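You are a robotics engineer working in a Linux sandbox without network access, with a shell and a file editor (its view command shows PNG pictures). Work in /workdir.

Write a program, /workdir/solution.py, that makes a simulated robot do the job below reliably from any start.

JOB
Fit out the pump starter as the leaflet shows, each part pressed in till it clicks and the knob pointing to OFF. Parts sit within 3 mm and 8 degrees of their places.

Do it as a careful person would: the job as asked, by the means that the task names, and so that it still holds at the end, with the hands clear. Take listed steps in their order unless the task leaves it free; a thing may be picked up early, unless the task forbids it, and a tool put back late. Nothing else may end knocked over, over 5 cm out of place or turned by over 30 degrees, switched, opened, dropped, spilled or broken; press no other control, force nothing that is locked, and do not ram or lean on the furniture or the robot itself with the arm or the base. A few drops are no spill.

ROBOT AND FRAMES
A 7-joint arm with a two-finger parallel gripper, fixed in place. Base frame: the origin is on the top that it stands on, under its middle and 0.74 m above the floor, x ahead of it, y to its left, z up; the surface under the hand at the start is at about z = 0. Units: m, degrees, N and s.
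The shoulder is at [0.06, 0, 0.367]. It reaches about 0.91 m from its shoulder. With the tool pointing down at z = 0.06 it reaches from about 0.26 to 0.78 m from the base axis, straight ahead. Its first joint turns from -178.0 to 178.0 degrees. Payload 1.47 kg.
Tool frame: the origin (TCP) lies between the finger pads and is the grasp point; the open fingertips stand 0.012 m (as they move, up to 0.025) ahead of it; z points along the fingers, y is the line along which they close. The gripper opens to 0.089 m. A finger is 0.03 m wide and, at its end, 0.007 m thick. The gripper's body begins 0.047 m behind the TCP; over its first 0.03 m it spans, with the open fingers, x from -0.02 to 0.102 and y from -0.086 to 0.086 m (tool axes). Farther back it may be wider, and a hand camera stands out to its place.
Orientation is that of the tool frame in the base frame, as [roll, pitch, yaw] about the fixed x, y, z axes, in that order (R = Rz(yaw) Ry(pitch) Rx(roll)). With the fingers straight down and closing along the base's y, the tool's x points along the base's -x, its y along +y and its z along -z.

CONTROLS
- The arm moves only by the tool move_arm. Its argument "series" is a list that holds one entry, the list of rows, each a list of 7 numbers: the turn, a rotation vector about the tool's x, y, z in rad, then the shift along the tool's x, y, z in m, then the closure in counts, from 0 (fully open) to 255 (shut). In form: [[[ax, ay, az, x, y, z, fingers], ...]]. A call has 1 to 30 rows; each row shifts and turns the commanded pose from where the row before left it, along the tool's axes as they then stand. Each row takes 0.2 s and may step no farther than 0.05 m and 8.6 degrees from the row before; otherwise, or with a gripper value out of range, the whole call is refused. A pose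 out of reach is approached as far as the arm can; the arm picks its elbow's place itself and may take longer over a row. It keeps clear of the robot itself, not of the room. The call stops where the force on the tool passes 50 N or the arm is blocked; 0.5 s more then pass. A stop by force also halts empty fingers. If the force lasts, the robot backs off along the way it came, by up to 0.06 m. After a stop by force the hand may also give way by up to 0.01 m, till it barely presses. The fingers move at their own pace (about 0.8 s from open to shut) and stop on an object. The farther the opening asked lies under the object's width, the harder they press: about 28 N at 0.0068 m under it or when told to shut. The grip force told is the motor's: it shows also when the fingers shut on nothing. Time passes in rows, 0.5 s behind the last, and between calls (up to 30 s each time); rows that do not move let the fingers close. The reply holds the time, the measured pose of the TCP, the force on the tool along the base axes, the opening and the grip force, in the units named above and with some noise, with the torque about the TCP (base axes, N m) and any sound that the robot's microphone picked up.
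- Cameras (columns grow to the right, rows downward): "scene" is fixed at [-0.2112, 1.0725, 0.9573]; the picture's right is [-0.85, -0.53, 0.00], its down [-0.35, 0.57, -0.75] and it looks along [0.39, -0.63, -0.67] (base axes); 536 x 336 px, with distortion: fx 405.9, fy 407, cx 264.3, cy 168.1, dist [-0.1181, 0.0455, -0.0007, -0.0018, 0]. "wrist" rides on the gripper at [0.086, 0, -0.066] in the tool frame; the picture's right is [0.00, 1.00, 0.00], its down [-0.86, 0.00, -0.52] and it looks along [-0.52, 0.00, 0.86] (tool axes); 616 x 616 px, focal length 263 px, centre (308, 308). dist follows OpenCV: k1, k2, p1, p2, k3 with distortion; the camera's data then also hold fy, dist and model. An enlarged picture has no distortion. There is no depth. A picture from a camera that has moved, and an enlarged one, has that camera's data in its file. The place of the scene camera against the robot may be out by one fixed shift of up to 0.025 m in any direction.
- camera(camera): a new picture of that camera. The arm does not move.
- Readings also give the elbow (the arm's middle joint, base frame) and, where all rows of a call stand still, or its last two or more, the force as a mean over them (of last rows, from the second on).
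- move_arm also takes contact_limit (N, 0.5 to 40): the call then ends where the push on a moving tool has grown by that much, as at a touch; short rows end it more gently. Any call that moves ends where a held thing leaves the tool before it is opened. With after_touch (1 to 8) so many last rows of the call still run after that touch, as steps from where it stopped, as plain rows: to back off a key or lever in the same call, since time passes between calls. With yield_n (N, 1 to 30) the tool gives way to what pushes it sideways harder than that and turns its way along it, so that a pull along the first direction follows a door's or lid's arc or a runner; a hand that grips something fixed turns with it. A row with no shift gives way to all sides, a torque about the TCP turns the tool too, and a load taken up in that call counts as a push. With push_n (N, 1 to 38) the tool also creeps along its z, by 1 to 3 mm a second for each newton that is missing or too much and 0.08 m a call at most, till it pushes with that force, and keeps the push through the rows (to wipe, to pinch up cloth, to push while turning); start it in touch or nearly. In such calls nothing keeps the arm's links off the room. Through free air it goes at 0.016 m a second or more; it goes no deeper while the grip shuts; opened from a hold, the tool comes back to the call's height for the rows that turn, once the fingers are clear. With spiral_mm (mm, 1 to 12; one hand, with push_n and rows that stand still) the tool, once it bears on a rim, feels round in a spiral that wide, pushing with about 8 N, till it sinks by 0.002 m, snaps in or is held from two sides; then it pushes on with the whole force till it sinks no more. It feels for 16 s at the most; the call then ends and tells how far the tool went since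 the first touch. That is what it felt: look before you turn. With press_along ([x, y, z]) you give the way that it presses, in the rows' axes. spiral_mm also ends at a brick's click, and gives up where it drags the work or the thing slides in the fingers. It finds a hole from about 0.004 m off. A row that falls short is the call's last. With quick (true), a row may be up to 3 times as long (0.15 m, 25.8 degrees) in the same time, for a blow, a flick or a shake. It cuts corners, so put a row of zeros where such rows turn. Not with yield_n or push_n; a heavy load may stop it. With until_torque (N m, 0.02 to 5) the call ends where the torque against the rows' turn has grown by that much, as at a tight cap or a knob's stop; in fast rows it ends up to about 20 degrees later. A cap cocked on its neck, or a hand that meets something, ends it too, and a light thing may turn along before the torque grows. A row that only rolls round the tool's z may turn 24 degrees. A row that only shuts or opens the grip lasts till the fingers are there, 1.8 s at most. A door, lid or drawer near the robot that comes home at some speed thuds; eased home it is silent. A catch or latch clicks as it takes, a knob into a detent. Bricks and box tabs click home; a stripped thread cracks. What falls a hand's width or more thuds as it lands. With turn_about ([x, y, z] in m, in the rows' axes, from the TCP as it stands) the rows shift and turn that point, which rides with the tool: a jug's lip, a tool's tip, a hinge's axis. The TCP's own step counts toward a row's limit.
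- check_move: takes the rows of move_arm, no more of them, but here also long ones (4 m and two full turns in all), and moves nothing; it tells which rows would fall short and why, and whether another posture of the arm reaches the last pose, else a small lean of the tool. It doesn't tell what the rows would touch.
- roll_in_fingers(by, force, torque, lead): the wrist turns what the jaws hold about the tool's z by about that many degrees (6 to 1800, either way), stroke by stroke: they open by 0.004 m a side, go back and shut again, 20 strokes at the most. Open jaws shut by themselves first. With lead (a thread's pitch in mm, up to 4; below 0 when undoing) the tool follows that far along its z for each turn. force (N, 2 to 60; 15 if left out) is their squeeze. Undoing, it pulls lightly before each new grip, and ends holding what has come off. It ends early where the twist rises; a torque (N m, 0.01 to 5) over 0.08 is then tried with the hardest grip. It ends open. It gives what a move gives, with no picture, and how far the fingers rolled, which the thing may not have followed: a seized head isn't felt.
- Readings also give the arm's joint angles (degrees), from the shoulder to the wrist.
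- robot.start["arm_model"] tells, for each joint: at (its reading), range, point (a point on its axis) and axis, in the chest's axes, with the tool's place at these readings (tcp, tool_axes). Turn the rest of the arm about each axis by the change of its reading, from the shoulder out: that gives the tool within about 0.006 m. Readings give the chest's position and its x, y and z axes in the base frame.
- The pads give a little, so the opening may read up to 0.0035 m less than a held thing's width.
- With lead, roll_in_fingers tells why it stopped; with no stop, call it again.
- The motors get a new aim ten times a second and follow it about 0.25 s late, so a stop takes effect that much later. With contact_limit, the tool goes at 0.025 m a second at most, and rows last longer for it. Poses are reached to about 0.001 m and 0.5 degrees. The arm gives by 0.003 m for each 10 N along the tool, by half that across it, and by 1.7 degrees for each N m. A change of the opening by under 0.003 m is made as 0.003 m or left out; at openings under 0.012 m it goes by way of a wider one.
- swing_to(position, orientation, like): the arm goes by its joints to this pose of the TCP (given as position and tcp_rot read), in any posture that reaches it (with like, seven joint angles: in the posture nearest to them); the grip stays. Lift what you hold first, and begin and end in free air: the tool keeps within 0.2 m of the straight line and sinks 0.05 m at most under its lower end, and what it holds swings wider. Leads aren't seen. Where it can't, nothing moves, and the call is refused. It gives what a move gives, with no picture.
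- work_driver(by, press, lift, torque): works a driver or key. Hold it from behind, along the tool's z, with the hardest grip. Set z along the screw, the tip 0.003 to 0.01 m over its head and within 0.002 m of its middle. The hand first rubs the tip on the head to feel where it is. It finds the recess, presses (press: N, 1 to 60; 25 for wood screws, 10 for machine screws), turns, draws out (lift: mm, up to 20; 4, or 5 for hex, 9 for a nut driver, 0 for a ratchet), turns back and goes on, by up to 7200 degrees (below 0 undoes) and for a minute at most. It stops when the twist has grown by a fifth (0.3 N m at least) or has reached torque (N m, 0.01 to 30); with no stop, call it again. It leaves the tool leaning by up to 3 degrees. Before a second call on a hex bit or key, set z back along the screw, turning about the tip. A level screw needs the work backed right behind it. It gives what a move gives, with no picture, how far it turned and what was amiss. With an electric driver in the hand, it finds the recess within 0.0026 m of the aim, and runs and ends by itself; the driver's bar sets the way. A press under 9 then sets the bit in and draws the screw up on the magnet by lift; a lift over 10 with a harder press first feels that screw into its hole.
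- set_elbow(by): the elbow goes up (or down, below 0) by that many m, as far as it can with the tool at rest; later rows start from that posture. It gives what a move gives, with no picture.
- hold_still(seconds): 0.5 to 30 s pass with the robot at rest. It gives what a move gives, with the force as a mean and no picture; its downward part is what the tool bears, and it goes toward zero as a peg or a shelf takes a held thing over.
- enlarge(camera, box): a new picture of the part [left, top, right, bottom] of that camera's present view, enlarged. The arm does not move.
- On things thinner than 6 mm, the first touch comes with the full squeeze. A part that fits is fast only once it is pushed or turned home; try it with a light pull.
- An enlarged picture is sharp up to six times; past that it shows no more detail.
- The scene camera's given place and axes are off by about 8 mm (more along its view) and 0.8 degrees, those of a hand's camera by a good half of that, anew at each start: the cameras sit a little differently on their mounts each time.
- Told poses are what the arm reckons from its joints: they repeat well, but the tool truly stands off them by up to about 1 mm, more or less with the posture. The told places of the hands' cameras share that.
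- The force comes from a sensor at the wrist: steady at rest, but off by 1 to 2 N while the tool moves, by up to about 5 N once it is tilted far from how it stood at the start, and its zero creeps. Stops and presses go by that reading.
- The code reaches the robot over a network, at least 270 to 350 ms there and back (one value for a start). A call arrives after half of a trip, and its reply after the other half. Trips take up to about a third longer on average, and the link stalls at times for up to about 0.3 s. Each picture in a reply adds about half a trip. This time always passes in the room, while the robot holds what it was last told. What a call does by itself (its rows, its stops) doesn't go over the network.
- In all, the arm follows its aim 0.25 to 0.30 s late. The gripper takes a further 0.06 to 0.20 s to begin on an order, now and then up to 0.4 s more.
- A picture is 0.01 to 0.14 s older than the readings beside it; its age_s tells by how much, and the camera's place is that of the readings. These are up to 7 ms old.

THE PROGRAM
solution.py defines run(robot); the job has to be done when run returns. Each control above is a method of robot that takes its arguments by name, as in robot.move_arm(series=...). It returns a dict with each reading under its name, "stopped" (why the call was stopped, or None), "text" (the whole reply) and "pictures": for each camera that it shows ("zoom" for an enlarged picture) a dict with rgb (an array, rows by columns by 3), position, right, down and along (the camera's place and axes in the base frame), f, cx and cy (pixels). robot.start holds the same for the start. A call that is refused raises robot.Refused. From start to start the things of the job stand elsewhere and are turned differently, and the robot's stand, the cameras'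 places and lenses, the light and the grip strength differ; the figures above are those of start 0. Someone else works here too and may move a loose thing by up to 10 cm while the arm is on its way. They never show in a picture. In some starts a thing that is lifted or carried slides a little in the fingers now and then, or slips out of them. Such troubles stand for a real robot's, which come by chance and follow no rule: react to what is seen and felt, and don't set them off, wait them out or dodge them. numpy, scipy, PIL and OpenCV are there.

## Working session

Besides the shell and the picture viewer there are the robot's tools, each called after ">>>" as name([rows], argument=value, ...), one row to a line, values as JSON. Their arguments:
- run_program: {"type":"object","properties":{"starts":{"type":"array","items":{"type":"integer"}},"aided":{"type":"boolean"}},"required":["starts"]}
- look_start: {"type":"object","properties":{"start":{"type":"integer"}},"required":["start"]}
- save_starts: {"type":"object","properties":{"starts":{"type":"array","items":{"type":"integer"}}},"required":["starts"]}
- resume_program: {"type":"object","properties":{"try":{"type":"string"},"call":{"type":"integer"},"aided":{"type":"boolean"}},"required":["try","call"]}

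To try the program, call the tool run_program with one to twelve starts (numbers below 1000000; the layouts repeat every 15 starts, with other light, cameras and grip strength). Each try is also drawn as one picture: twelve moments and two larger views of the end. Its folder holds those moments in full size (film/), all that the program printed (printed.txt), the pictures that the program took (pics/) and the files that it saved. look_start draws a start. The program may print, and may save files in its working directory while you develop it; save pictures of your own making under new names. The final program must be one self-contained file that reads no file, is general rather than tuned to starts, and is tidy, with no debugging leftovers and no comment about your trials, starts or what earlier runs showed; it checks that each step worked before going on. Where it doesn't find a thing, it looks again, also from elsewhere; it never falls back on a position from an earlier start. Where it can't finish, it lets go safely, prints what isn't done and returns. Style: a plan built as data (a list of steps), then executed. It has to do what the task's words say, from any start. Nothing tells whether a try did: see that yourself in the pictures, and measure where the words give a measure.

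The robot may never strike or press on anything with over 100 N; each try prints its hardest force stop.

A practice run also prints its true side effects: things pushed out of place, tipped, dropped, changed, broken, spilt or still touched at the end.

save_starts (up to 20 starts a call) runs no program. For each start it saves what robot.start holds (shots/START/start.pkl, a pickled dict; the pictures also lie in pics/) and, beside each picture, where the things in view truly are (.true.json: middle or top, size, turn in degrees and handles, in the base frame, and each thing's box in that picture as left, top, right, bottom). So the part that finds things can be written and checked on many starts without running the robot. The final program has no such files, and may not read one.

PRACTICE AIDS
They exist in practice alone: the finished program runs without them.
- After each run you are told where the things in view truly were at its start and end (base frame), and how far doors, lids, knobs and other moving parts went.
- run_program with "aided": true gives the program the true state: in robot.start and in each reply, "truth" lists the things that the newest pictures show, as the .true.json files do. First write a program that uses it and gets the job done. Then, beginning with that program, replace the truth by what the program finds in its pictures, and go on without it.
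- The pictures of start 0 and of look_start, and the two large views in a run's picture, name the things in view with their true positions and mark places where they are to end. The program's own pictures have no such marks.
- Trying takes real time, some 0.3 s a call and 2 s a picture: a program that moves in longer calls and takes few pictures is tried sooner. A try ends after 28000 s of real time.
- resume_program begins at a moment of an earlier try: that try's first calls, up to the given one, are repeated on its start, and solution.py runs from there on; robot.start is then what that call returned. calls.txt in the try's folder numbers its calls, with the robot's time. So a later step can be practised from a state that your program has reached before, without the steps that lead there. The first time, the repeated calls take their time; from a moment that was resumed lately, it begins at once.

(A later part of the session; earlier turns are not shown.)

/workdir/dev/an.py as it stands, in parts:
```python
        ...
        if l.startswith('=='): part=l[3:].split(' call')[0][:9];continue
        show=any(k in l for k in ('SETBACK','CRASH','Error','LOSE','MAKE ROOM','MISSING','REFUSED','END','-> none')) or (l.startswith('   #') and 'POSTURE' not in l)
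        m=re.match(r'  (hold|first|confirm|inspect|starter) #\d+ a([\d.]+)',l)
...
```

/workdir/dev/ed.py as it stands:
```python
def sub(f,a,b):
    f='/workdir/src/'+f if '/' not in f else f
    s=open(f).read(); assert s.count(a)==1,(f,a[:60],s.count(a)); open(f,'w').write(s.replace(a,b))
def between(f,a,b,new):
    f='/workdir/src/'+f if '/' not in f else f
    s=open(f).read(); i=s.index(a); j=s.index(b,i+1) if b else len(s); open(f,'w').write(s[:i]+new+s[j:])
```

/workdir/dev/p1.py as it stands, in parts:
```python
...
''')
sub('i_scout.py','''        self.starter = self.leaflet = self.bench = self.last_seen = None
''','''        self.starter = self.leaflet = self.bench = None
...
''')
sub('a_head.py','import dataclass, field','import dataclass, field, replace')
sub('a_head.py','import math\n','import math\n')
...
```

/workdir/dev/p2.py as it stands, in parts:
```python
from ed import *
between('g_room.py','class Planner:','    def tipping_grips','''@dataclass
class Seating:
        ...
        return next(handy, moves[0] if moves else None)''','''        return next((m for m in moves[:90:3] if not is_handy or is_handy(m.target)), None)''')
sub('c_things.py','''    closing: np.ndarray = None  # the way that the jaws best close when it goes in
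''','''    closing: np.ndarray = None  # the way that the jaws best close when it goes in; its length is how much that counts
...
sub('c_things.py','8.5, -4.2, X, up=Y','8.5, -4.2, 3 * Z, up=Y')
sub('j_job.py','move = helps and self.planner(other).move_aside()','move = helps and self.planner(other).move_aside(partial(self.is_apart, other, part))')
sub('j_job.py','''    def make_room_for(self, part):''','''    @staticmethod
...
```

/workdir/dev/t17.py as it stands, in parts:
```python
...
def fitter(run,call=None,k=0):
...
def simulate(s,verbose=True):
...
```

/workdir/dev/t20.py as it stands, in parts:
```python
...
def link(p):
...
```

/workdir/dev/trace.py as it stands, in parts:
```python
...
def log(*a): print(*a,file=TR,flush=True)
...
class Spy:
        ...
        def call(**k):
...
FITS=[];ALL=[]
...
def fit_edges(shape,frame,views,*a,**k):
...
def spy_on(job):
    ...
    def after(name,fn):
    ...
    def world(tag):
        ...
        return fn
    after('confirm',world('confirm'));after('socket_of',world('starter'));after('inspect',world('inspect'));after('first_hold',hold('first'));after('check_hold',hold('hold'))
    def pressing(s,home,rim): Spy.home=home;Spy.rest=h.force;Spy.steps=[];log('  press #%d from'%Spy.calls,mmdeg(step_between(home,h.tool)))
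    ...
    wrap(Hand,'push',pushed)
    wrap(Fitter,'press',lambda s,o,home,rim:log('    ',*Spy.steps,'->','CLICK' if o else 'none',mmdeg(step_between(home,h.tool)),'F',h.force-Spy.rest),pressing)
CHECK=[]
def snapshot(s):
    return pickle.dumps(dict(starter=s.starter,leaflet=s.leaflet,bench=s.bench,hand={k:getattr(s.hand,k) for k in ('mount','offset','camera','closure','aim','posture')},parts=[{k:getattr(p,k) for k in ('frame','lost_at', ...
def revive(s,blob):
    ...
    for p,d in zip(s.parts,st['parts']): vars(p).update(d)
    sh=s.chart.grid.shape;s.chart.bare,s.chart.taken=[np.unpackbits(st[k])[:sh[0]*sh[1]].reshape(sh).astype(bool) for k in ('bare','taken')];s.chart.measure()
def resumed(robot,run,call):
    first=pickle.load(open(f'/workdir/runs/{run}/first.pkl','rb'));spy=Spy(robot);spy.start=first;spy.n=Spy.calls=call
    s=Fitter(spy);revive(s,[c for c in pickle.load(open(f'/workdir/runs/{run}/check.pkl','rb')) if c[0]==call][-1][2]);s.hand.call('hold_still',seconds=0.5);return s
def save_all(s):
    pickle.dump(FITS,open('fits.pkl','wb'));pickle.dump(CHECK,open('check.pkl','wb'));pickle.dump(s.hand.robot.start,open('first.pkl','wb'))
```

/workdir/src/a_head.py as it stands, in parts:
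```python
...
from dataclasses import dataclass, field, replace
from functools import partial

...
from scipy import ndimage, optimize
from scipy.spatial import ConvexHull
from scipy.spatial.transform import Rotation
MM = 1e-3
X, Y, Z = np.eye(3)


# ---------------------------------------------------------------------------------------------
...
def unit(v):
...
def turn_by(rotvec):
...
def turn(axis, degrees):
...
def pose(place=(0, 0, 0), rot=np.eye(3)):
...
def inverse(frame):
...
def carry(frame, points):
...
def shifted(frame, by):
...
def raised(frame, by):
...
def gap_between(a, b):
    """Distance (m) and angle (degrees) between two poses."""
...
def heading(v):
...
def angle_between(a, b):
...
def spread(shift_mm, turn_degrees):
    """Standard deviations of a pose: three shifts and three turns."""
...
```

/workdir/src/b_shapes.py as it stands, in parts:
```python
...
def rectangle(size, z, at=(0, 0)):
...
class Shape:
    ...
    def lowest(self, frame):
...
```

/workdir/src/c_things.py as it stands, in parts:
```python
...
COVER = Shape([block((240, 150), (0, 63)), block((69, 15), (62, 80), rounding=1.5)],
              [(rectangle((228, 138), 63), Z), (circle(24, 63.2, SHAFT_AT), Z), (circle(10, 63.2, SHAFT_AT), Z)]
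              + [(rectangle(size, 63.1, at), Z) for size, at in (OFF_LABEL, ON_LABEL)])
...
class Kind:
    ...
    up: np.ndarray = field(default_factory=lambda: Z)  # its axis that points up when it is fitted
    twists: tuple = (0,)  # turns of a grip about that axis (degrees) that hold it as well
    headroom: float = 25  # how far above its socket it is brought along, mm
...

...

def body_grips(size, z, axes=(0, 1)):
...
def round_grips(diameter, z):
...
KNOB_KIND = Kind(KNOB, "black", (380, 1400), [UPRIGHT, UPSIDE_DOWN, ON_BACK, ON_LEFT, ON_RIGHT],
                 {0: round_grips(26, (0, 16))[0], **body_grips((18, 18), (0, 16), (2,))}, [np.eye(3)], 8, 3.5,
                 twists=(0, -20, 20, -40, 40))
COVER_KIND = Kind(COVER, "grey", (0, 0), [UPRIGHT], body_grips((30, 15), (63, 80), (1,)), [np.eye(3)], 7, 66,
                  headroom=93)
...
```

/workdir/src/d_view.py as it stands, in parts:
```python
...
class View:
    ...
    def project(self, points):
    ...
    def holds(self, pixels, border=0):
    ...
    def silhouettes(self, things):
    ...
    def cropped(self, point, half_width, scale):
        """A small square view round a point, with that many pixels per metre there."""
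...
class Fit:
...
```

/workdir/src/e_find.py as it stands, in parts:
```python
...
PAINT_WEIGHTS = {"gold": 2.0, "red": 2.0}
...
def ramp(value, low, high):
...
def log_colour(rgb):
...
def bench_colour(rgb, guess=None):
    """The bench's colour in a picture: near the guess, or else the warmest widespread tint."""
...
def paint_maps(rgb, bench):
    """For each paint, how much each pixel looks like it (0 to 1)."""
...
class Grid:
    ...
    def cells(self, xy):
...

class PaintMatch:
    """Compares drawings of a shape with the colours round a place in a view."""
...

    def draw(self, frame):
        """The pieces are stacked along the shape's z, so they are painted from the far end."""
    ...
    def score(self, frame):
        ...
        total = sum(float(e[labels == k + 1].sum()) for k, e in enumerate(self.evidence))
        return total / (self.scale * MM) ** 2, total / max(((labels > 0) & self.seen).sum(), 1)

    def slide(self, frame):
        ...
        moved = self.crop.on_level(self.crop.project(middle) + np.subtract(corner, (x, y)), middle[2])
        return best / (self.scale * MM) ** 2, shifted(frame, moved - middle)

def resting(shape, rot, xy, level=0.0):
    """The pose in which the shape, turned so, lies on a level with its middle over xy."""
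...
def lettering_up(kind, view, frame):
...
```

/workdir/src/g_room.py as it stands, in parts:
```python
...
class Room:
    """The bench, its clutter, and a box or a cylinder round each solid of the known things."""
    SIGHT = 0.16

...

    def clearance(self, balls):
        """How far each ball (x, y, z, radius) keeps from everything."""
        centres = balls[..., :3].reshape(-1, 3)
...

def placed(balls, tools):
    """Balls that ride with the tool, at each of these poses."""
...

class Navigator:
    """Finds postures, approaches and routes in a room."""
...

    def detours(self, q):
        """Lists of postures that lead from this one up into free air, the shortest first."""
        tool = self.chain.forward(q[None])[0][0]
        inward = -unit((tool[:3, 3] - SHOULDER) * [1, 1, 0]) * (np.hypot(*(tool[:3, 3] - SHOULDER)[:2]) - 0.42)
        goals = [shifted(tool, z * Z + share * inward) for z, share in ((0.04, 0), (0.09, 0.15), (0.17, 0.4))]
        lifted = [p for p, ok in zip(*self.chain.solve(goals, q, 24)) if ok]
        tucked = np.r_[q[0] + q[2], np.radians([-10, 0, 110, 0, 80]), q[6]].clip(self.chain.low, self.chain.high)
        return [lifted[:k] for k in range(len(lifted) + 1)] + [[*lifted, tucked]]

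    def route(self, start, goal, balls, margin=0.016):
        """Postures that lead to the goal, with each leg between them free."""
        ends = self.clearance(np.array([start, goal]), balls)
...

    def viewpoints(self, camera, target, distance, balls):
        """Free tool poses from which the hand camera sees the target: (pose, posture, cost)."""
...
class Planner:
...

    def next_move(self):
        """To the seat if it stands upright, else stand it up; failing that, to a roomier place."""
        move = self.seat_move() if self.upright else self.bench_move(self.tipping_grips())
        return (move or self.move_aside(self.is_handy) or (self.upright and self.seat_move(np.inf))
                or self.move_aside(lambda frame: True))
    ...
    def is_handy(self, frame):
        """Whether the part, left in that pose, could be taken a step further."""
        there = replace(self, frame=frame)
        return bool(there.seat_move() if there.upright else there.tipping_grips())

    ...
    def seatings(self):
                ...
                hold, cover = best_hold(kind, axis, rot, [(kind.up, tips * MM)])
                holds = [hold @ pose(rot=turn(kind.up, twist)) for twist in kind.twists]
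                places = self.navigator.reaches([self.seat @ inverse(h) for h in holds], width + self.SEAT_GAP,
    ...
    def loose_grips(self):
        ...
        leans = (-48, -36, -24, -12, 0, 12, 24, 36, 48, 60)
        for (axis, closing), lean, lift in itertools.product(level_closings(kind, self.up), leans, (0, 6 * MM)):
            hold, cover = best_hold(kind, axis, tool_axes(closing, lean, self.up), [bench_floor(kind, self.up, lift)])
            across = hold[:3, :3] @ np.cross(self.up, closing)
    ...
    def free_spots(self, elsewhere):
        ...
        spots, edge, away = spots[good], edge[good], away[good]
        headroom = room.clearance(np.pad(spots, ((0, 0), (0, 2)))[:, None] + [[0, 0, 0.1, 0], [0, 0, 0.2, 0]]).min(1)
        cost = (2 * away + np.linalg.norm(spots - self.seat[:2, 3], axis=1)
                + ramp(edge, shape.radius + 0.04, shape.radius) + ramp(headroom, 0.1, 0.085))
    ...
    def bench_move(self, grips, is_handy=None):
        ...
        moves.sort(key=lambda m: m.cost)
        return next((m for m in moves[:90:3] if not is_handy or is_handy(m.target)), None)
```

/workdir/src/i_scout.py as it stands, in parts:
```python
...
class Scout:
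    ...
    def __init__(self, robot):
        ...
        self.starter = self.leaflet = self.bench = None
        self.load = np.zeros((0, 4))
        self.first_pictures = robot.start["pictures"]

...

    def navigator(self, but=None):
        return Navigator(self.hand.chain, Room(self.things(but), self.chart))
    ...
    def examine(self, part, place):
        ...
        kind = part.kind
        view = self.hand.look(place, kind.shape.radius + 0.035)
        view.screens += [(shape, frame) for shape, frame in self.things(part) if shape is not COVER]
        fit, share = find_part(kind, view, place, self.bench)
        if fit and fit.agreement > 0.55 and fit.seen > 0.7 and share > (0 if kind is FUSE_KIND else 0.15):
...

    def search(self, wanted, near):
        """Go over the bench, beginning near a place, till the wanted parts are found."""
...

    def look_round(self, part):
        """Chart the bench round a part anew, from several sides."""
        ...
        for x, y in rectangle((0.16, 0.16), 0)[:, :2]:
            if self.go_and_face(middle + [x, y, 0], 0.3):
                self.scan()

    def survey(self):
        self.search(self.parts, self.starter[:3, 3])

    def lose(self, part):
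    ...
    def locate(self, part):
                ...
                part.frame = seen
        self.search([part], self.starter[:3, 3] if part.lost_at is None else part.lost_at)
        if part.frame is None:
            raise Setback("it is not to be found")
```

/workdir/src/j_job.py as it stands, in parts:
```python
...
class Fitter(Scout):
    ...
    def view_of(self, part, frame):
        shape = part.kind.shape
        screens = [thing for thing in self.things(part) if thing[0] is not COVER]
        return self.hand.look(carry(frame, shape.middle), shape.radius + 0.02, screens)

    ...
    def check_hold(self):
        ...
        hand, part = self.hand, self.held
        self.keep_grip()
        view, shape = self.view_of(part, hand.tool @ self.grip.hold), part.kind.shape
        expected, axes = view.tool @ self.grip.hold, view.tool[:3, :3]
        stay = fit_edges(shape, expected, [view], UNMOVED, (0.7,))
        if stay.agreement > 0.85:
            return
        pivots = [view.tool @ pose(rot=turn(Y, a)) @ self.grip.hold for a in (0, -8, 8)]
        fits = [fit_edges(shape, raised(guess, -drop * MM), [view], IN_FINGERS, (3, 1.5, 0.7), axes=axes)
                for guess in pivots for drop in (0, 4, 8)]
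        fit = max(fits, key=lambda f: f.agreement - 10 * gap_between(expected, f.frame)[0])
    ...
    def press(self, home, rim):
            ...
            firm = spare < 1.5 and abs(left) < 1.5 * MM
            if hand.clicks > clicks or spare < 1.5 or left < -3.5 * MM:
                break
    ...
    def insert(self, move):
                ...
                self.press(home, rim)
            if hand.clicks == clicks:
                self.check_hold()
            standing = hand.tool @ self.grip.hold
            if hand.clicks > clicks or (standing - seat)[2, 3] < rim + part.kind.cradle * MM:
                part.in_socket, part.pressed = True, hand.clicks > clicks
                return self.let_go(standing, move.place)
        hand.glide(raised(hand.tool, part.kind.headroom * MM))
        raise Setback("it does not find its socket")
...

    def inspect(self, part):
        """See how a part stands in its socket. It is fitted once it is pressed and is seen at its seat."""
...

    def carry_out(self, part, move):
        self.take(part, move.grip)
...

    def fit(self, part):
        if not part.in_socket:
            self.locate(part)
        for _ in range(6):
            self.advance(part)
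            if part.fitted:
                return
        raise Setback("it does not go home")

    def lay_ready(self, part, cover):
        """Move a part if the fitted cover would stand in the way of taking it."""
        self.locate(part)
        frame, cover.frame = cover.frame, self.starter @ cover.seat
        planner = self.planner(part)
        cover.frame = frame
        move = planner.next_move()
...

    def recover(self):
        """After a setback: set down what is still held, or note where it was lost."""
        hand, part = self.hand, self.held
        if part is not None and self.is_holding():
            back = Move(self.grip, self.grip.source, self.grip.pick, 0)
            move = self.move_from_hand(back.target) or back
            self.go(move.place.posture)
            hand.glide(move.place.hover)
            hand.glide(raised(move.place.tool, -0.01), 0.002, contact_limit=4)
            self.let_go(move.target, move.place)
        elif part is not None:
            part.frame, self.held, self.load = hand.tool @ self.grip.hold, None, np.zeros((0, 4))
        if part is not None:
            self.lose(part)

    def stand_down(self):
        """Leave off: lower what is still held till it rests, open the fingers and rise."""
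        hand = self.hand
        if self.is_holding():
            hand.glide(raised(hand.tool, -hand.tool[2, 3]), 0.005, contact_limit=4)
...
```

```bash
cd /workdir/dev; python3 - <<'EOF'
from ed import *
between('g_room.py','    def detours(self, q):','    def route(','''    def detours(self, q):
        """Lists of postures that lead from this one up into free air, the shortest first."""
        tool = self.chain.forward(q[None])[0][0]
        out = (tool[:3, 3] - SHOULDER) * [1, 1, 0]
        inward = -unit(out) * max(np.linalg.norm(out) - 0.36, 0)
        goals = [shifted(tool, z * Z + share * inward) for z, share in ((0.04, 0), (0.09, 0.15), (0.17, 0.4))]
        lifted = [p for p, ok in zip(*self.chain.solve(goals, q, 24)) if ok]
        tucked = [np.r_[q[0] + q[2], np.radians(arm), q[6]].clip(self.chain.low, self.chain.high) for arm in TUCKED]
        return [lifted[:k] for k in range(len(lifted) + 1)] + [[*lifted, posture] for posture in tucked]

''')
sub('g_room.py','''class Navigator:''','''TUCKED = [(-35, 0, 125, 0, 80), (-10, 0, 110, 0, 80)]  # joints two to six with the hand high and close in


class Navigator:''')
sub('g_room.py','''        return bool(there.seat_move() if there.upright else there.tipping_grips())''','''        return bool(there.step_on())''')
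sub('g_room.py','''    def next_move(self):
        """To the seat if it stands upright, else stand it up; failing that, to a roomier place."""
        move = self.seat_move() if self.upright else self.bench_move(self.tipping_grips())
        return (move or self''','''    def step_on(self):
        """To the seat if it stands upright, else stand it up."""
        return self.seat_move() if self.upright else self.bench_move(self.tipping_grips())

    def next_move(self):
        """A step on; failing that, a move to a roomier place."""
        return (self.step_on() or self''')
sub('g_room.py','''        there = replace(self, frame=frame)
        return bool(there.step_on())''','''        return bool(replace(self, frame=frame).step_on())''')
sub('g_room.py','for m in moves[:90:3] if','for m in moves[:100:5] if')
EOF
cat > t19.py <<'EOF'
from t17 import *
import random
def stress(run,seed,n):
    rng=np.random.default_rng(seed);res=[]
    for it in range(n):
        s=fitter(run);k=int(rng.integers(11));p=s.parts[k]
        for o in s.parts[:k]: o.frame=s.starter@o.seat;o.in_socket=o.fitted=True
        room=s.navigator(p).room;kind=p.kind;c0=carry(p.frame,kind.shape.middle)
        for _ in range(500):
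            a=rng.uniform(0,2*np.pi);xy=c0[:2]+rng.uniform(0.02,0.15)*np.array([np.cos(a),np.sin(a)])
            F=resting(kind.shape,turn(Z,rng.uniform(0,360))@kind.rests[rng.integers(len(kind.rests))],xy)
            b=load_balls(kind.shape,F);b[:,2]=np.maximum(b[:,2],b[:,3]+0.003)
            if room.clearance(b).min()>0.001 and np.hypot(*(xy-SHOULDER[:2]))<0.9 and np.hypot(*xy)>0.15: break
        p.frame=F;out=[];t0=time.time();F0=F
        for j in range(6):
            try:
                m=s.planner(p).next_move();q=p
                if not m:
                    loose=[o for o in s.parts if o is not p and o.frame is not None and not o.in_socket]
                    for o in sorted(loose,key=lambda o:gap_between(o.frame,p.frame)[0]-o.kind.shape.radius)[:3]:
                        fr,o.frame=o.frame,None;helps=s.planner(p).next_move();o.frame=fr
                        m=helps and s.planner(o).move_aside(partial(s.is_apart,o,p))
                        if m: q=o;out.append('room');break
                if not m: out.append('NONE');break
                s.navigator().route(s.hand.posture,m.grip.pick.posture,hand_balls(m.grip.pick.opening))
                s.navigator(q).route(m.grip.pick.posture,m.place.posture,np.vstack([hand_balls(m.grip.width),load_balls(q.kind.shape,m.grip.hold)]))
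            except Setback as e: out.append('FAIL');break
            sk=gap_between(m.grip.pick.tool@m.grip.hold,m.grip.source)[1]
            out.append(('S' if m.to_seat else 'a' if nearest_axis(m.target[2,:3])@nearest_axis(q.frame[2,:3])>.5 else 't')+('k%.0f'%sk if sk>1 else ''))
            q.frame=m.target;s.hand.posture=m.place.posture
            if m.to_seat: break
        else: out.append('LOOP')
        ok=out[-1].startswith('S');res.append(ok)
        if not ok or len(out)>4 or time.time()-t0>60:
            c=carry(F0,kind.shape.middle);print(run[4:],it,p.name,'up',nearest_axis(F0[2,:3]),'r%.2f'%np.hypot(*(c-SHOULDER)[:2]),'xy',c[:2],'B',carry(inverse(s.starter),c)[:2],'L',carry(inverse(s.leaflet),c)[:2],'clut%.3f'%s.chart.to_clutter[s.chart.grid.cells(c)],','.join(out),'%.0fs'%(time.time()-t0),flush=True)
    return res
if __name__=='__main__':
    R_=[]
    for pat in sys.argv[3:]:
      for d in sorted(glob.glob(f'/workdir/runs/{pat}*')): R_+=stress(d.split('/')[-1],int(sys.argv[1]),int(sys.argv[2]))
    print('ok',sum(R_),'of',len(R_))
EOF
export OMP_NUM_THREADS=1; python3 t17.py 017_start33 016_start7; (timeout 520 python3 t19.py 1 12 016 017_start1[12] > /tmp/o1.txt 2>&1 &) ; timeout 500 python3 t19.py 2 12 017_start1[34] 017_start3[234] > /tmp/o2.txt 2>&1; cat /tmp/o1.txt /tmp/o2.txt
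```

```text
start33 a,t(c4.2),S0w36 | a,t,S-0w28 | t,S-0w22 | t,S-0w26 | S25w51 | FAIL there is no free way for the arm | FAIL there is no free way for the arm | a,t,S-0w14 | t,S0w14 | S12w15 | S-0w26
start7 t,S-0w36 | t,S-0w28 | t,S0w22 | ak12,t,S-0w26 | ak28,S25w51 | S-12w51 | t,S-12w30 | a,t,S-0w14 | t,S-0w14 | S12w15 | S25w26,P-15
start30 6 second fuse up [0. 1. 0.] r0.19 xy [0.09 0.18] B [-0.01 -0.23] L [ 0.03 -0.42] clut0.076 NONE 11s
start7 10 knob up [1. 0. 0.] r0.50 xy [ 0.56 -0.03] B [-0.06  0.15] L [-0.02 -0.07] clut0.259 a,a,a,a,a,a,LOOP 6s
start32 6 first fuse up [0. 1. 0.] r0.28 xy [0.33 0.05] B [ 0.15 -0.07] L [ 0.12 -0.27] clut0.229 room,a,FAIL 10s
start33 11 second fuse up [0. 1. 0.] r0.19 xy [0.06 0.19] B [-0.57  0.1 ] L [-0.57 -0.11] clut0.178 NONE 8s
ok 58 of 60
```

```bash
cd /workdir/dev; cat > t18.py <<'EOF'
from t17 import *
_r=Navigator.route
def route(nav,a,b,balls,**k):
    try: return _r(nav,a,b,balls,**k)
    except Setback:
        print('FAIL from',np.degrees(a).round(),'to',np.degrees(b).round(),len(balls),'ends',nav.clearance(np.array([a,b]),balls)*1e3)
        for q in (a,b):
            D=nav.detours(q)[-2];print([np.degrees(d).round() for d in D]);print([ (nav.clearance(np.linspace(u,v,8),balls)*1e3).round().astype(int).tolist() for u,v in zip([q]+D,D)])
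        print((nav.clearance(np.linspace(nav.detours(a)[-2][-1],nav.detours(b)[-2][-1],8),balls)*1e3).round())
        raise SystemExit
Navigator.route=route
simulate(fitter('017_start33'))
EOF
python3 t18.py
```

```text
FAIL from [-46.  20.   0. 170.  -0. -35.  -0.] to [ 39.  10.   0. 159.   2.  47.   1.] 56 ends [9.55 3.88]
[array([-46.,   6.,   0., 173.,  -1., -24.,  -0.]), array([-45., -12.,  -1., 174.,  -1.,  -7.,   0.]), array([-45., -35.,  -0., 171.,  -0.,  18.,  -1.]), array([-46., -35.,   0., 125.,   0.,  80.,  -0.])]
[[10, 7, 3, 0, -2, -5, -7, -9], [-9, -9, -9, -11, -15, -18, -22, -26], [-26, -28, -29, -29, -28, -26, -23, -19], [-19, 11, 33, 32, 32, 32, 31, 31]]
[array([ 38.,   0.,  -0., 160.,   2.,  56.,   1.]), array([ 38., -10.,  -0., 159.,   1.,  68.,   2.]), array([ 38., -23.,  -0., 153.,   1.,  85.,   2.]), array([ 39., -35.,   0., 125.,   0.,  80.,   1.])]
[[4, 4, 4, 4, 4, 4, 7, 11], [11, 16, 22, 25, 25, 26, 26, 27], [27, 25, 24, 24, 24, 24, 25, 27], [27, 16, 9, 7, -8, -21, -21, -21]]
[ 31.  40.  57.  80.  87.  31. -11. -21.]
```

```bash
cd /workdir/dev; python3 - <<'EOF'
from ed import *
between('g_room.py','    def detours(self, q):','    def viewpoints(','''    def detours(self, q):
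        """Postures that lead from this one up into free air."""
        tool = self.chain.forward(q[None])[0][0]
        out = (tool[:3, 3] - SHOULDER) * [1, 1, 0]
        inward = -unit(out) * (np.linalg.norm(out) - 0.36)
        goals = [shifted(tool, z * Z + share * inward) for z, share in ((0.04, 0), (0.09, 0.15), (0.17, 0.4))]
        lifted, reached = self.chain.solve(goals, q, 24)
        return np.vstack([lifted[reached], *[np.r_[q[0] + q[2], np.radians(arm), q[6]] for arm in TUCKED]])

    def route(self, start, goal, balls, margin=0.016):
        """Postures that lead to the goal, with each leg between them free."""
        ends = np.array([start, goal])
        places, gaps = self.chain.forward(ends)[0][:, :3, 3], self.clearance(ends, balls)
        nodes = np.vstack([ends, np.vstack([self.detours(q) for q in ends]).clip(self.chain.low, self.chain.high)])

        def spare(q):
            """The room to spare at each posture. Less is asked near an end that is cramped itself."""
            away = np.linalg.norm(self.chain.forward(q)[0][:, None, :3, 3] - places, axis=2)
            return self.clearance(q, balls) - np.minimum((gaps - 2 * MM + 0.1 * away).min(1), margin)

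        @cache
        def spare_between(a, b):
            return spare(np.linspace(nodes[a], nodes[b], int(np.abs(nodes[a] - nodes[b]).max() / 0.03) + 2)).min()

        for more, least in ((0, 0), (90, 0), (0, -0.6 * margin)):
            scattered = RANDOM.choice(nodes, more) + RANDOM.normal(0, [0.25, 0.2, 0.05, 0.2, 0.2, 0.3, 0.5], (more, 7))
            nodes = np.vstack([nodes, scattered.clip(self.chain.low, self.chain.high)])
            usable = spare(nodes) > least
            lengths = (np.abs(nodes[:, None] - nodes).max(2) + 0.1) * np.outer(usable, usable)
            while path := shortest_path(lengths):
                blocked = next((leg for leg in zip(path, path[1:]) if spare_between(*leg) <= least), None)
                if not blocked:
                    return nodes[path[1:]]
                lengths[blocked] = lengths[blocked[::-1]] = 0
        raise Setback("there is no free way for the arm")

''')
sub('g_room.py','''TUCKED = [(-35, 0, 125, 0, 80), (-10, 0, 110, 0, 80)]  # joints two to six with the hand high and close in
''','''TUCKED = [(-35, 0, 125, 0, 80), (-10, 0, 110, 0, 80)]  # joints two to six with the hand high and close in
RANDOM = np.random.default_rng(0)


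def shortest_path(lengths):
    """The nodes on the way from node 0 to node 1, if there is one; a length of 0 means no link."""
    before = csgraph.dijkstra(lengths, indices=0, return_predecessors=True)[1]
    path = [1] if before[1] >= 0 else []
    while path and path[0]:
        path.insert(0, before[path[0]])
    return path
''')
sub('a_head.py','from functools import partial','from functools import cache, partial')
sub('a_head.py','from scipy.spatial import','from scipy.sparse import csgraph\nfrom scipy.spatial import')
sub('c_things.py','''                 {0: round_grips(26, (0, 16))[0], **body_grips((18, 18), (0, 16), (2,))}, [np.eye(3)], 8, 3.5,
                 twists=(0, -20, 20, -40, 40))''','''                 {0: round_grips(26, (0, 16))[0], 1: (31 * MM, *np.array([[-1, -13, 10], [1, 18, 16]]) * MM),
                  **body_grips((18, 18), (0, 16), (2,))}, [np.eye(3)], 8, 3.5, 3 * X, twists=(0, -20, 20, -40, 40))''')
sub('c_things.py','turns of a grip about that axis (degrees) that hold it as well','turns about that axis (degrees) with which a grip along x holds as well')
sub('g_room.py','''                holds = [hold @ pose(rot=turn(kind.up, twist)) for twist in kind.twists]''','''                holds = [hold @ pose(rot=turn(kind.up, twist)) for twist in kind.twists if axis == 0 or not twist]''')
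EOF
python3 --version; export OMP_NUM_THREADS=1; python3 t17.py 017_start33;  (timeout 520 python3 t19.py 3 14 016 017_start1[12] > /tmp/o1.txt 2>&1 &) ; timeout 500 python3 t19.py 2 14 017_start1[34] 017_start3[234] > /tmp/o2.txt 2>&1; sleep 30; cat /tmp/o1.txt /tmp/o2.txt
```

```text
Python 3.13.15
start33 a,t(c4.2),S0w36 | a,t,S-0w28 | t,S-0w22 | t,S-0w26 | S25w51 | ak38(c5.9),S-12w51 | a,t,S-0w30 | a,t,S-0w14 | t,S0w14 | S12w15 | S-0w26
start9 2 second fuse up [0. 1. 0.] r0.29 xy [0.11 0.29] B [-0.56 -0.04] L [-0.58 -0.25] clut0.058 NONE 13s
start9 4 cover up [0. 0. 1.] r0.86 xy [ 0.84 -0.36] B [0.42 0.01] L [ 0.39 -0.19] clut0.171 NONE 7s
start9 8 first fuse up [0. 1. 0.] r0.57 xy [0.58 0.23] B [-0.18  0.25] L [-0.2   0.05] clut0.213 NONE 10s
start33 11 second fuse up [0. 1. 0.] r0.19 xy [0.06 0.19] B [-0.57  0.1 ] L [-0.57 -0.11] clut0.178 NONE 8s
ok 69 of 70
```

```bash
cd /workdir/dev; cat > p3.py <<'EOF'
from ed import *
between('g_room.py','    def clearance(self, balls):\n        """How far each ball','def placed(','''    def distance(self, points):
        """How far each point keeps from the things and the clutter."""
        over = np.maximum(points[:, 2] - Chart.CLUTTER_HEIGHT, 0)
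        gap = np.hypot(self.chart.to_clutter[self.chart.grid.cells(points)], over)
        for shape, frame in self.things:
            local = carry(inverse(frame), points)
            near = np.flatnonzero(((local > shape.low - self.SIGHT) & (local < shape.high + self.SIGHT)).all(1))
            for solid in shape.solids if len(near) else ():
                low, high = solid.corners.min(0), solid.corners.max(0)
                out = np.abs(local[near] - (low + high) / 2) - (high - low) / 2
                rounding = (high - low)[0] / 2 * solid.turned
                side = np.hypot(*np.maximum(out[:, :2] + rounding, 0).T) - rounding
                gap[near] = np.minimum(gap[near], np.hypot(np.maximum(side, 0), np.maximum(out[:, 2], 0)))
        return gap

    def clearance(self, balls):
        """How far each ball (x, y, z, radius) keeps from everything, the bench included."""
        gap = self.distance(balls[..., :3].reshape(-1, 3)).reshape(balls.shape[:-1])
        return np.minimum(gap, balls[..., 2] + MM) - balls[..., 3]


''')
sub('g_room.py','SIGHT = 0.16','SIGHT = 0.2')
sub('g_room.py','''        headroom = room.clearance(np.pad(spots, ((0, 0), (0, 2)))[:, None] + [[0, 0, 0.1, 0], [0, 0, 0.2, 0]]).min(1)
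''','''        low, middle, high = (room.distance(np.c_[spots, np.full(len(spots), z)]) for z in (0.005, 0.1, 0.2))
        edge, headroom = np.minimum(edge, low), np.minimum(middle, high) * (low > shape.radius)
''')
sub('g_room.py','''        for (axis, closing), lean, lift in itertools.product(level_closings(kind, self.up), leans, (0, 6 * MM)):
''','''        lifts = np.array([0, 6] if kind.shape.lowest(self.frame) < 3 * MM else [0, 3, 6, 10, 15, 21]) * MM
        for (axis, closing), lean, lift in itertools.product(level_closings(kind, self.up), leans, lifts):
''')
between('e_find.py','class PaintMatch:','    def draw(','''def changes(view, earlier, point, half_width):
    """A crop of a view, and how much each of its pixels differs from an earlier view from that place."""
    crop, before = (v.cropped(point, half_width, 1 / MM) for v in (view, earlier))
    shift = log_colour(crop.rgb) - log_colour(before.rgb)
    shift -= np.median(shift, (0, 1))
    light = shift.mean(2, keepdims=True)
    amount = 0.5 * np.abs(light[..., 0]) + 2 * np.linalg.norm(shift - light, axis=2)
    changed = cv2.morphologyEx(ramp(amount, 0.08, 0.2), cv2.MORPH_OPEN, np.ones((3, 3)))
    return crop, cv2.morphologyEx(changed, cv2.MORPH_CLOSE, np.ones((5, 5))) * before.rgb.any(2) * crop.rgb.any(2)


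class PaintMatch:
    """Compares drawings of a shape with the colours round a place, at a pixel to the millimetre.

    The shape stands out against the bench or, given an earlier view, against what that showed.
    """

    def __init__(self, view, shape, point, bench, earlier=None):
        half_width = shape.radius * 1.15 + 0.02
        self.shape, self.crop = shape, view.cropped(point, half_width, 1 / MM)
        maps = paint_maps(self.crop.rgb, bench if earlier else bench_colour(self.crop.rgb, bench))
        self.seen = self.crop.rgb.any(2) & (self.crop.silhouettes(() if earlier else view.screens) == 0)
        self.paints = sorted({s.paint for s in shape.solids})
        self.evidence = []
        for paint in self.paints:
            like = np.maximum(maps[paint], 0.5 * maps["grey"]) if len(self.paints) == 1 else maps[paint]
            weight = 1 if len(self.paints) == 1 or paint == shape.solids[0].paint else PAINT_WEIGHTS.get(paint, 1)
            if earlier:
                evidence = changes(view, earlier, point, half_width)[1] * (like * weight + 0.6) - 0.5
            else:
                evidence = like * (weight + 0.5) - 0.5 - 0.3 * maps["bench"]
            self.evidence.append((evidence * self.seen).astype(np.float32))

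''')
sub('e_find.py','return total / (self.scale * MM) ** 2, total /','return total, total /')
sub('e_find.py','return best / (self.scale * MM) ** 2, shifted','return best, shifted')
s=open('/workdir/src/e_find.py').read().rstrip('\n')+'''


def spot_change(views, earlier, starter):
    """The middle of what has newly come to lie on the starter, if anything has."""
    marks = np.mgrid[-0.17:0.17:0.004, -0.125:0.125:0.004, 0.006:0.12:0.004]
    points, votes = carry(starter, np.moveaxis(marks, 0, -1).reshape(len(marks[0]), -1, 3)), []
    for view, before in zip(views, earlier):
        crop, changed = changes(view, before, starter[:3, 3] + 0.03 * Z, 0.2)
        votes.append(cv2.remap(cv2.GaussianBlur(changed, (0, 0), 6), crop.project(points).astype(np.float32), None,
                               cv2.INTER_LINEAR))
    score = (np.mean(votes, 0) + np.min(votes, 0)) / 2
    best = points[np.unravel_index(score.argmax(), score.shape)]
    core = (score > 0.7 * score.max()) & (np.linalg.norm(points - best, axis=2) < 0.045)
    return points[core].mean(0) if score.max() > 0.25 else None


def find_tumbled(kind, views, earlier, middle, bench):
    """The Fit of a part that lies any way up round that point, from views from several sides."""
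    shape = kind.shape
    matches = [PaintMatch(view, shape, middle, bench, before) for view, before in zip(views, earlier)]

    def posed(x):
        return pose(x[:3], turn_by(x[3:])) @ pose(-shape.middle)

    def rated(x):
        return sum(match.score(posed(x))[0] for match in matches), x

    turns = Rotation.from_quat(RANDOM.normal(size=(200 if shape.round else 900, 4))).as_rotvec()
    guesses = [rated(np.r_[middle, rotvec]) for rotvec in turns]
    for keep, shift, swing in ((30, 3, 12), (15, 2, 8), (8, 1.5, 5)):
        guesses = sorted(guesses, key=lambda guess: -guess[0])[:keep]
        for _ in range(25):
            guesses = [max(guess, rated(guess[1] + RANDOM.normal(0, 0.6 * spread(shift, swing))), key=lambda g: g[0])
                       for guess in guesses]
    fits = [fit_edges(shape, posed(x), views, spread(5, 15), (3, 2, 1.2, 0.7)) for _, x in guesses]
    fit = max(fits, key=lambda f: sum(match.score(f.frame)[0] for match in matches) * f.agreement)
    if shape.round:
        fit.frame = fit.frame @ pose(rot=turn(Z, heading(fit.frame[2, :3]) - 90))
    if kind.lettered:
        fit.frame = lettering_up(kind, views[0], fit.frame)
    return fit


'''
open('/workdir/src/e_find.py','w').write(s)
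sub('g_room.py','RANDOM = np.random.default_rng(0)\n','')
sub('a_head.py','X, Y, Z = np.eye(3)\n','X, Y, Z = np.eye(3)\nRANDOM = np.random.default_rng(0)\n')
between('i_scout.py','    def search(self, wanted, near):','    def look_round','''    def scan_at(self, station):
        if self.go_and_face(station, 0.36):
            self.scan()

    def stations(self, near):
        """Places from which the whole bench is seen, beginning with the given one."""
        lattice = [(x, y, 0) for x in np.arange(-0.5, 0.51, 0.25) for y in (-0.3, -0.1, 0.1)]
        stations = [s for s in carry(self.starter, lattice) if 0.2 < np.linalg.norm((s - SHOULDER)[:2]) < 0.9]
        return [near, *sorted(stations, key=lambda s: np.linalg.norm(s - near))]

    def choose_posts(self):
        """Three postures that show the whole starter: from above, and from two sides far apart."""
        middle, corners = self.starter[:3, 3] + 0.03 * Z, carry(self.starter, rectangle((0.26, 0.17), 0.03))
        options = []
        for tool, posture, cost in self.viewpoints(middle, 0.28):
            lens = self.hand.lens_at(tool)
            pixels = lens.project(corners)
            sight = unit(lens.eye - middle)
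            if lens.holds(pixels, 5).all() and sight[2] > 0.7:
                options.append((posture, cost + 4 * ramp(pixels[:, 1].max() / lens.size[1], 0.6, 1), sight))
        chosen = [min(options, key=lambda o: o[1] + angle_between(o[2], Z) / 10)]
        while len(chosen) < 3:
            chosen.append(min(options, key=lambda o: o[1] - min(angle_between(o[2], c[2]) for c in chosen) / 10))
        return [posture for posture, _, _ in chosen]

    def views_of_starter(self):
        self.posts, views = self.posts or self.choose_posts(), []
        self.hand.set_fingers(OPENINGS[-1])
        for posture in self.posts:
            self.go(posture)
            self.hand.call("hold_still", seconds=0.5)
            views.append(self.hand.look(self.starter[:3, 3] + 0.03 * Z, 0.17, self.screens()))
        return views

    def look_on_starter(self, part):
        """A part that has fallen on the starter shows as a change against the last views of it."""
        views = self.views_of_starter()
        middle = spot_change(views, self.last_views, self.starter)
        if middle is not None:
            fit = find_tumbled(part.kind, views, self.last_views, middle, self.bench)
            if fit.agreement > 0.5:
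                part.frame = fit.frame
                self.chart.explain(part.kind.shape, part.frame)

''')
sub('i_scout.py','''            if self.go_and_face(middle + [x, y, 0], 0.3):
                self.scan()
''','''            self.scan_at(middle + [x, y, 0])
''')
sub('i_scout.py','''        self.search(self.parts, self.starter[:3, 3])
''','''        for station in self.stations(self.starter[:3, 3]):
            if any(part.frame is None for part in self.parts):
                self.scan_at(station)
        self.last_views = self.views_of_starter()
''')
sub('i_scout.py','''        self.search([part], self.starter[:3, 3] if part.lost_at is None else part.lost_at)
''','''        stations = self.stations(self.starter[:3, 3] if part.lost_at is None else part.lost_at)
        looks = [partial(self.scan_at, station) for station in stations]
        looks.insert(1, partial(self.look_on_starter, part))
        for look in looks:
            if part.frame is None:
                look()
''')
sub('i_scout.py','''        self.load = np.zeros((0, 4))
        self.first''','''        self.load, self.posts, self.last_views = np.zeros((0, 4)), [], []
        self.first''')
sub('i_scout.py','''    def navigator(self, but=None):''','''    def screens(self, but=None):
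        """The known things that cannot be seen through."""
        return [(shape, frame) for shape, frame in self.things(but) if shape is not COVER]

    def navigator(self, but=None):''')
sub('i_scout.py','''        view = self.hand.look(place, kind.shape.radius + 0.035)
        view.screens += [(shape, frame) for shape, frame in self.things(part) if shape is not COVER]
''','''        view = self.hand.look(place, kind.shape.radius + 0.035, self.screens(part))
''')
sub('j_job.py','''        screens = [thing for thing in self.things(part) if thing[0] is not COVER]
        return self.hand.look(carry(frame, shape.middle), shape.radius + 0.02, screens)''','''        return self.hand.look(carry(frame, shape.middle), shape.radius + 0.02, self.screens(part))''')
sub('j_job.py','''                for guess in pivots for drop in (0, 4, 8)]''','''                for guess in pivots for drop in (-4, 0, 4, 8, 12)]''')
sub('j_job.py','spare < 1.5 or left < -3.5 * MM:','spare < 1.5 or left < -2.5 * MM:')
sub('j_job.py','''            if hand.clicks == clicks:
                self.check_hold()
            standing = hand.tool @ self.grip.hold
            if hand.clicks > clicks or (standing - seat)[2, 3] < rim + part.kind.cradle * MM:
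                part.in_socket, part.pressed = True, hand.clicks > clicks
                return self.let_go(standing, move.place)
''','''            self.keep_grip()
            seen = self.seen_in_socket(part) if hand.clicks == clicks else Fit(seat, 1, 1)
            standing = seen.frame if seen.agreement > 0.6 else hand.tool @ self.grip.hold
            if (standing - seat)[2, 3] < rim + part.kind.cradle * MM:
                part.in_socket, part.pressed = True, hand.clicks > clicks
                return self.let_go(standing, move.place)
''')
between('j_job.py','    def inspect(self, part):','    def carry_out','''    def seen_in_socket(self, part):
        """The Fit of a part that stands somewhere on its way into its socket."""
        seat, shape = self.starter @ part.seat, part.kind.shape
        view = self.view_of(part, seat)
        fits = [fit_edges(shape, raised(seat, z * MM), [view], IN_SOCKET, (2, 1, 0.6))
                for z in np.arange(0, part.kind.travel + 3, 3)]
        return max(fits, key=lambda f: f.agreement)

    def inspect(self, part):
        """A part is fitted once it has been pressed and is seen at its seat."""
        seat, fit = self.starter @ part.seat, self.seen_in_socket(part)
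        far, angle = gap_between(seat, fit.frame)
        part.fitted = part.pressed and fit.agreement > 0.45 and far < 2.5 * MM and angle < 6
        part.frame = seat if part.fitted else fit.frame
        if fit.agreement < 0.4:
            self.lose(part)
            raise Setback("it does not stand in its socket")

''')
between('j_job.py','    def fit(self, part):','    def lay_ready','''    def fit(self, part):
        """Get a part home. One that two presses have not brought home is taken out again."""
        if not part.in_socket:
            self.locate(part)
        presses = 0
        for _ in range(8):
            if part.fitted:
                self.last_views = self.views_of_starter()
                return
            presses = presses + 1 if part.in_socket else 0
            part.in_socket &= presses <= 2 or part.pressed
            self.advance(part)
        raise Setback("it does not go home")

''')
between('j_job.py','    def recover(self):','    def stand_down','''    def recover(self):
        """After a setback: set down by touch whatever is still in the fingers, and give the part up for lost."""
        hand, part = self.hand, self.held
        if part is None:
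            return
        hand.call("hold_still", seconds=1)
        if hand.opening > 4 * MM:
            back = Move(self.grip, self.grip.source, self.grip.pick, 0)
            move = self.move_from_hand(back.target) or back
            self.go(move.place.posture)
            hand.glide(move.place.hover)
            hand.glide(raised(move.place.tool, -0.01), 0.002, contact_limit=4)
            self.let_go(move.target, move.place)
        else:
            part.frame, self.held, self.load = hand.tool @ self.grip.hold, None, np.zeros((0, 4))
            hand.set_fingers(0.05)
        self.lose(part)

''')
T='/workdir/dev/trace.py'
sub(T,"bare=np.packbits","posts=s.posts,bare=np.packbits")
sub(T,"    sh=s.chart.grid.shape","    s.posts=st.get('posts',[])\n    sh=s.chart.grid.shape")
sub(T,"s.hand.call('hold_still',seconds=0.5);return s","s.hand.call('hold_still',seconds=0.5);s.last_views=s.views_of_starter();return s")
sub(T,"after('inspect',world('inspect'))","after('seen_in_socket',world('inspect'))")
sub(T,"'CLICK' if o else 'none'","'CLICK' if any('*' in t for t in Spy.steps) else 'none'")
sub(T,"CHECK=[]","""CHECK=[];STRAY=[]
def pack(v): return dict(jpg=cv2.imencode('.jpg',v.rgb,[1,98])[1],f=v.f,centre=v.centre,frame=v.frame,tool=v.tool)
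_sc=spot_change
def spot_change(views,earlier,starter):
    m=_sc(views,earlier,starter);s=Spy.job
    STRAY.append(dict(call=Spy.calls,part=Spy.part,views=[pack(v) for v in views],earlier=[pack(v) for v in earlier],middle=m,state=snapshot(s),fit=None));log('  CHANGE #%d'%Spy.calls,m if m is None else carry(inverse(starter),m)*1e3);return m
_ft=find_tumbled
def find_tumbled(*a):
    t=time.time();f=_ft(*a);STRAY[-1]['fit']=f.frame;log('  TUMBLED a%.2f s%.2f'%(f.agreement,f.seen),'up',f.frame[2,:3],'%.0fs'%(time.time()-t));return f""")
sub(T,"    pickle.dump(FITS","    pickle.dump(STRAY,open('stray.pkl','wb'));pickle.dump(FITS")
sub('/workdir/dev/an.py',"'MAKE ROOM',","'MAKE ROOM','CHANGE','TUMBLED','DROP',")
open('/workdir/dev/drop.py','w').write('''DROPPED=set();_ins=Fitter.insert;DRNG=np.random.default_rng()
def _drop(s,move):
    p,h=s.held,s.hand
    if p.name in DROPPED or p.kind is COVER_KIND and not DROP_COVER or DROP_COVER and p.kind not in (COVER_KIND,KNOB_KIND): return _ins(s,move)
    DROPPED.add(p.name);nav=s.navigator()
    for _ in range(300):
        big=p.kind is COVER_KIND
        at=carry(s.starter,[DRNG.uniform(-.1,.1)*(1+big),DRNG.uniform(-.06,.06)*(1+big),0]);T=move.place.hover.copy();T[:3,:3]=turn_by(DRNG.normal(0,.05 if big else .2,3))@turn(Z,DRNG.uniform(-40,40))@T[:3,:3];T[:2,3]=at[:2];T[2,3]+=DRNG.uniform(0,.04)
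        q,ok=h.chain.solve([T],move.place.posture)
        if ok[0] and nav.clearance(q,np.vstack([s.balls(),hand_balls(s.grip.width+.02)]))[0]>.01: break
    else: return _ins(s,move)
    s.go(q[0]);h.set_fingers(s.grip.width+.02);h.set_fingers(0);log('  DROP #%d'%Spy.calls);raise Setback('dropped for practice')
Fitter.insert=_drop
DROP_COVER=False
''')
EOF
python3 p3.py; ./mk.sh trace.py e9.py drop.py
```

```text
(no output)
```

>>> run_program(starts=[13,9,11])

```text
start 13: the program ran to its end; ended at 1543 s after 985 calls; force stops 4, the hardest at 124 N; side effects: none; picture: runs/018_start13/film.png
truly, at the start (base frame, m): black start capacitor middle [0.604, -0.313, 0.018], turned -32.0 degrees; silver run capacitor middle [0.541, -0.399, 0.014], turned -156.0 degrees; orange plug-in relay middle [0.64, -0.476, 0.011], turned 146.0 degrees; green overload trip middle [0.449, -0.358, 0.013], turned -144.0 degrees; cartridge fuse middle [0.525, -0.297, 0.007], turned -90.0 degrees; cartridge fuse middle [0.401, -0.2, 0.007], turned 33.0 degrees; red link plug middle [0.722, -0.406, 0.007], turned 50.0 degrees; yellow link plug middle [0.642, -0.116, 0.007], turned -1.0 degrees; blue link plug middle [0.303, -0.136, 0.007], turned 68.0 degrees; clear starter cover middle [-0.037, -0.399, 0.04], turned -171.0 degrees; black pointer knob middle [0.232, -0.44, 0.008], turned -98.0 degrees
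truly, at the end (base frame, m): black start capacitor middle [0.354, -0.357, 0.04], turned 60.0 degrees; silver run capacitor middle [0.298, -0.356, 0.037], turned -38.0 degrees; orange plug-in relay middle [0.245, -0.356, 0.034], turned 180.0 degrees; green overload trip middle [0.189, -0.356, 0.033], turned -180.0 degrees; cartridge fuse middle [0.27, -0.281, 0.015], turned 45.0 degrees; cartridge fuse middle [0.364, -0.289, 0.024], turned -180.0 degrees; blue link plug middle [0.303, -0.136, 0.007], turned 68.0 degrees; clear starter cover middle [-0.037, -0.399, 0.04], turned -171.0 degrees; black pointer knob middle [0.252, -0.479, 0.008], turned -101.0 degrees; pump starter leaflet middle [0.268, -0.624, 0.133], turned -179.0 degrees
fit the start capacitor: it is not where it was
fit the start capacitor: dropped for practice
fit the start capacitor: it did not come up freely
fit the start capacitor: it did not come up freely
fit the run capacitor: dropped for practice
fit the run capacitor: the arm stopped on its way (the held thing left the tool; the commanded pose is now the measured one)
fit the relay: dropped for practice
fit the overload trip: dropped for practice
fit the first fuse: dropped for practice
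fit the second fuse: dropped for practice
fit the second fuse: it did not come up freely
free the hand: the arm stopped on its way (the force on the tool passed its limit at 124 N (the readings are from after the stop); the commanded pose is now the measured one)
free the hand: the arm stopped on its way (the force on the tool passed its limit at 62 N (the readings are from after the stop); the commanded pose is now the measured one)
free the hand: the arm stopped on its way (the force on the tool passed its limit at 59 N (the readings are from after the stop); the commanded pose is now the measured one)
undone ['fit the second fuse']

start 9: the program ran to its end; ended at 706 s after 462 calls; force stops 0; side effects: none; picture: runs/018_start9/film.png
truly, at the start (base frame, m): black start capacitor middle [0.691, -0.096, 0.018], turned -154.0 degrees; silver run capacitor middle [0.373, -0.094, 0.014], turned 18.0 degrees; orange plug-in relay middle [0.277, 0.112, 0.011], turned -170.0 degrees; green overload trip middle [0.408, 0.2, 0.013], turned 77.0 degrees; cartridge fuse middle [0.555, 0.129, 0.007], turned -146.0 degrees; cartridge fuse middle [0.192, 0.244, 0.007], turned 171.0 degrees; red link plug middle [0.341, 0.078, 0.007], turned 24.0 degrees; yellow link plug middle [0.276, -0.093, 0.007], turned -32.0 degrees; blue link plug middle [0.384, -0.178, 0.007], turned -171.0 degrees; clear starter cover middle [0.69, -0.365, 0.04], turned -10.0 degrees; black pointer knob middle [0.547, -0.242, 0.008], turned 140.0 degrees
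truly, at the end (base frame, m): black start capacitor middle [0.575, -0.107, 0.034], turned -64.0 degrees; silver run capacitor middle [0.373, -0.094, 0.014], turned 18.0 degrees; orange plug-in relay middle [0.277, 0.112, 0.011], turned -170.0 degrees; green overload trip middle [0.408, 0.2, 0.013], turned 77.0 degrees; cartridge fuse middle [0.555, 0.129, 0.007], turned -146.0 degrees; cartridge fuse middle [0.192, 0.244, 0.007], turned 171.0 degrees; red link plug middle [0.341, 0.078, 0.007], turned 24.0 degrees; yellow link plug middle [0.276, -0.093, 0.007], turned -32.0 degrees; blue link plug middle [0.384, -0.178, 0.007], turned -171.0 degrees; clear starter cover middle [0.69, -0.365, 0.04], turned -10.0 degrees; black pointer knob middle [0.547, -0.242, 0.008], turned 140.0 degrees; drop cable coil middle [0.438, 0.467, 0.011], turned -25.0 degrees
fit the start capacitor: dropped for practice
fit the start capacitor: it is not to be found
fit the start capacitor: it is not to be found
fit the start capacitor: it is not to be found
fit the start capacitor: it is not to be found
fit the start capacitor: it is not to be found
fit the start capacitor: it is not to be found
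fit the start capacitor: it is not to be found
undone ['fit the start capacitor']

start 11: the program ran to its end; ended at 1325 s after 843 calls; force stops 0; side effects: none; picture: runs/018_start11/film.png
truly, at the start (base frame, m): black start capacitor middle [0.698, -0.341, 0.018], turned 27.0 degrees; silver run capacitor middle [0.798, -0.196, 0.014], turned -100.0 degrees; orange plug-in relay middle [0.717, -0.232, 0.011], turned 18.0 degrees; green overload trip middle [0.822, -0.32, 0.013], turned 120.0 degrees; cartridge fuse middle [0.531, -0.098, 0.007], turned -104.0 degrees; cartridge fuse middle [0.792, -0.389, 0.007], turned 87.0 degrees; red link plug middle [0.473, -0.165, 0.007], turned -93.0 degrees; yellow link plug middle [0.578, -0.177, 0.007], turned -71.0 degrees; blue link plug middle [0.632, -0.119, 0.007], turned 115.0 degrees; clear starter cover middle [0.206, -0.322, 0.04], turned -155.0 degrees; black pointer knob middle [0.252, -0.147, 0.008], turned -125.0 degrees
truly, at the end (base frame, m): black start capacitor middle [0.554, -0.306, 0.04], turned -20.0 degrees; silver run capacitor middle [0.498, -0.306, 0.037], turned 129.0 degrees; orange plug-in relay middle [0.445, -0.306, 0.034], turned 180.0 degrees; green overload trip middle [0.585, -0.071, 0.019], turned 153.0 degrees; cartridge fuse middle [0.531, -0.098, 0.007], turned -104.0 degrees; cartridge fuse middle [0.792, -0.389, 0.007], turned 87.0 degrees; red link plug middle [0.473, -0.165, 0.007], turned -93.0 degrees; yellow link plug middle [0.578, -0.177, 0.007], turned -71.0 degrees; blue link plug middle [0.632, -0.119, 0.007], turned 115.0 degrees; clear starter cover middle [0.206, -0.322, 0.04], turned -155.0 degrees; black pointer knob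 middle [0.252, -0.147, 0.008], turned -125.0 degrees; strainer ring middle [-0.14, -0.36, 0.015], turned 180.0 degrees; orange stage impeller middle [-0.14, -0.27, 0.009], turned -131.0 degrees; white bearing spider middle [-0.235, -0.36, 0.006], turned 180.0 degrees; orange stage impeller middle [-0.235, -0.27, 0.009], turned -158.0 degrees; wound spare stator middle [0.03, -0.6, 0.029], turned -160.0 degrees
fit the start capacitor: dropped for practice
fit the run capacitor: dropped for practice
fit the relay: dropped for practice
fit the overload trip: it is not where it was
fit the overload trip: it is not to be found
fit the overload trip: it is not to be found
fit the overload trip: it is not to be found
fit the overload trip: it is not to be found
fit the overload trip: it is not to be found
fit the overload trip: it is not to be found
fit the overload trip: it is not to be found
undone ['fit the overload trip']
```

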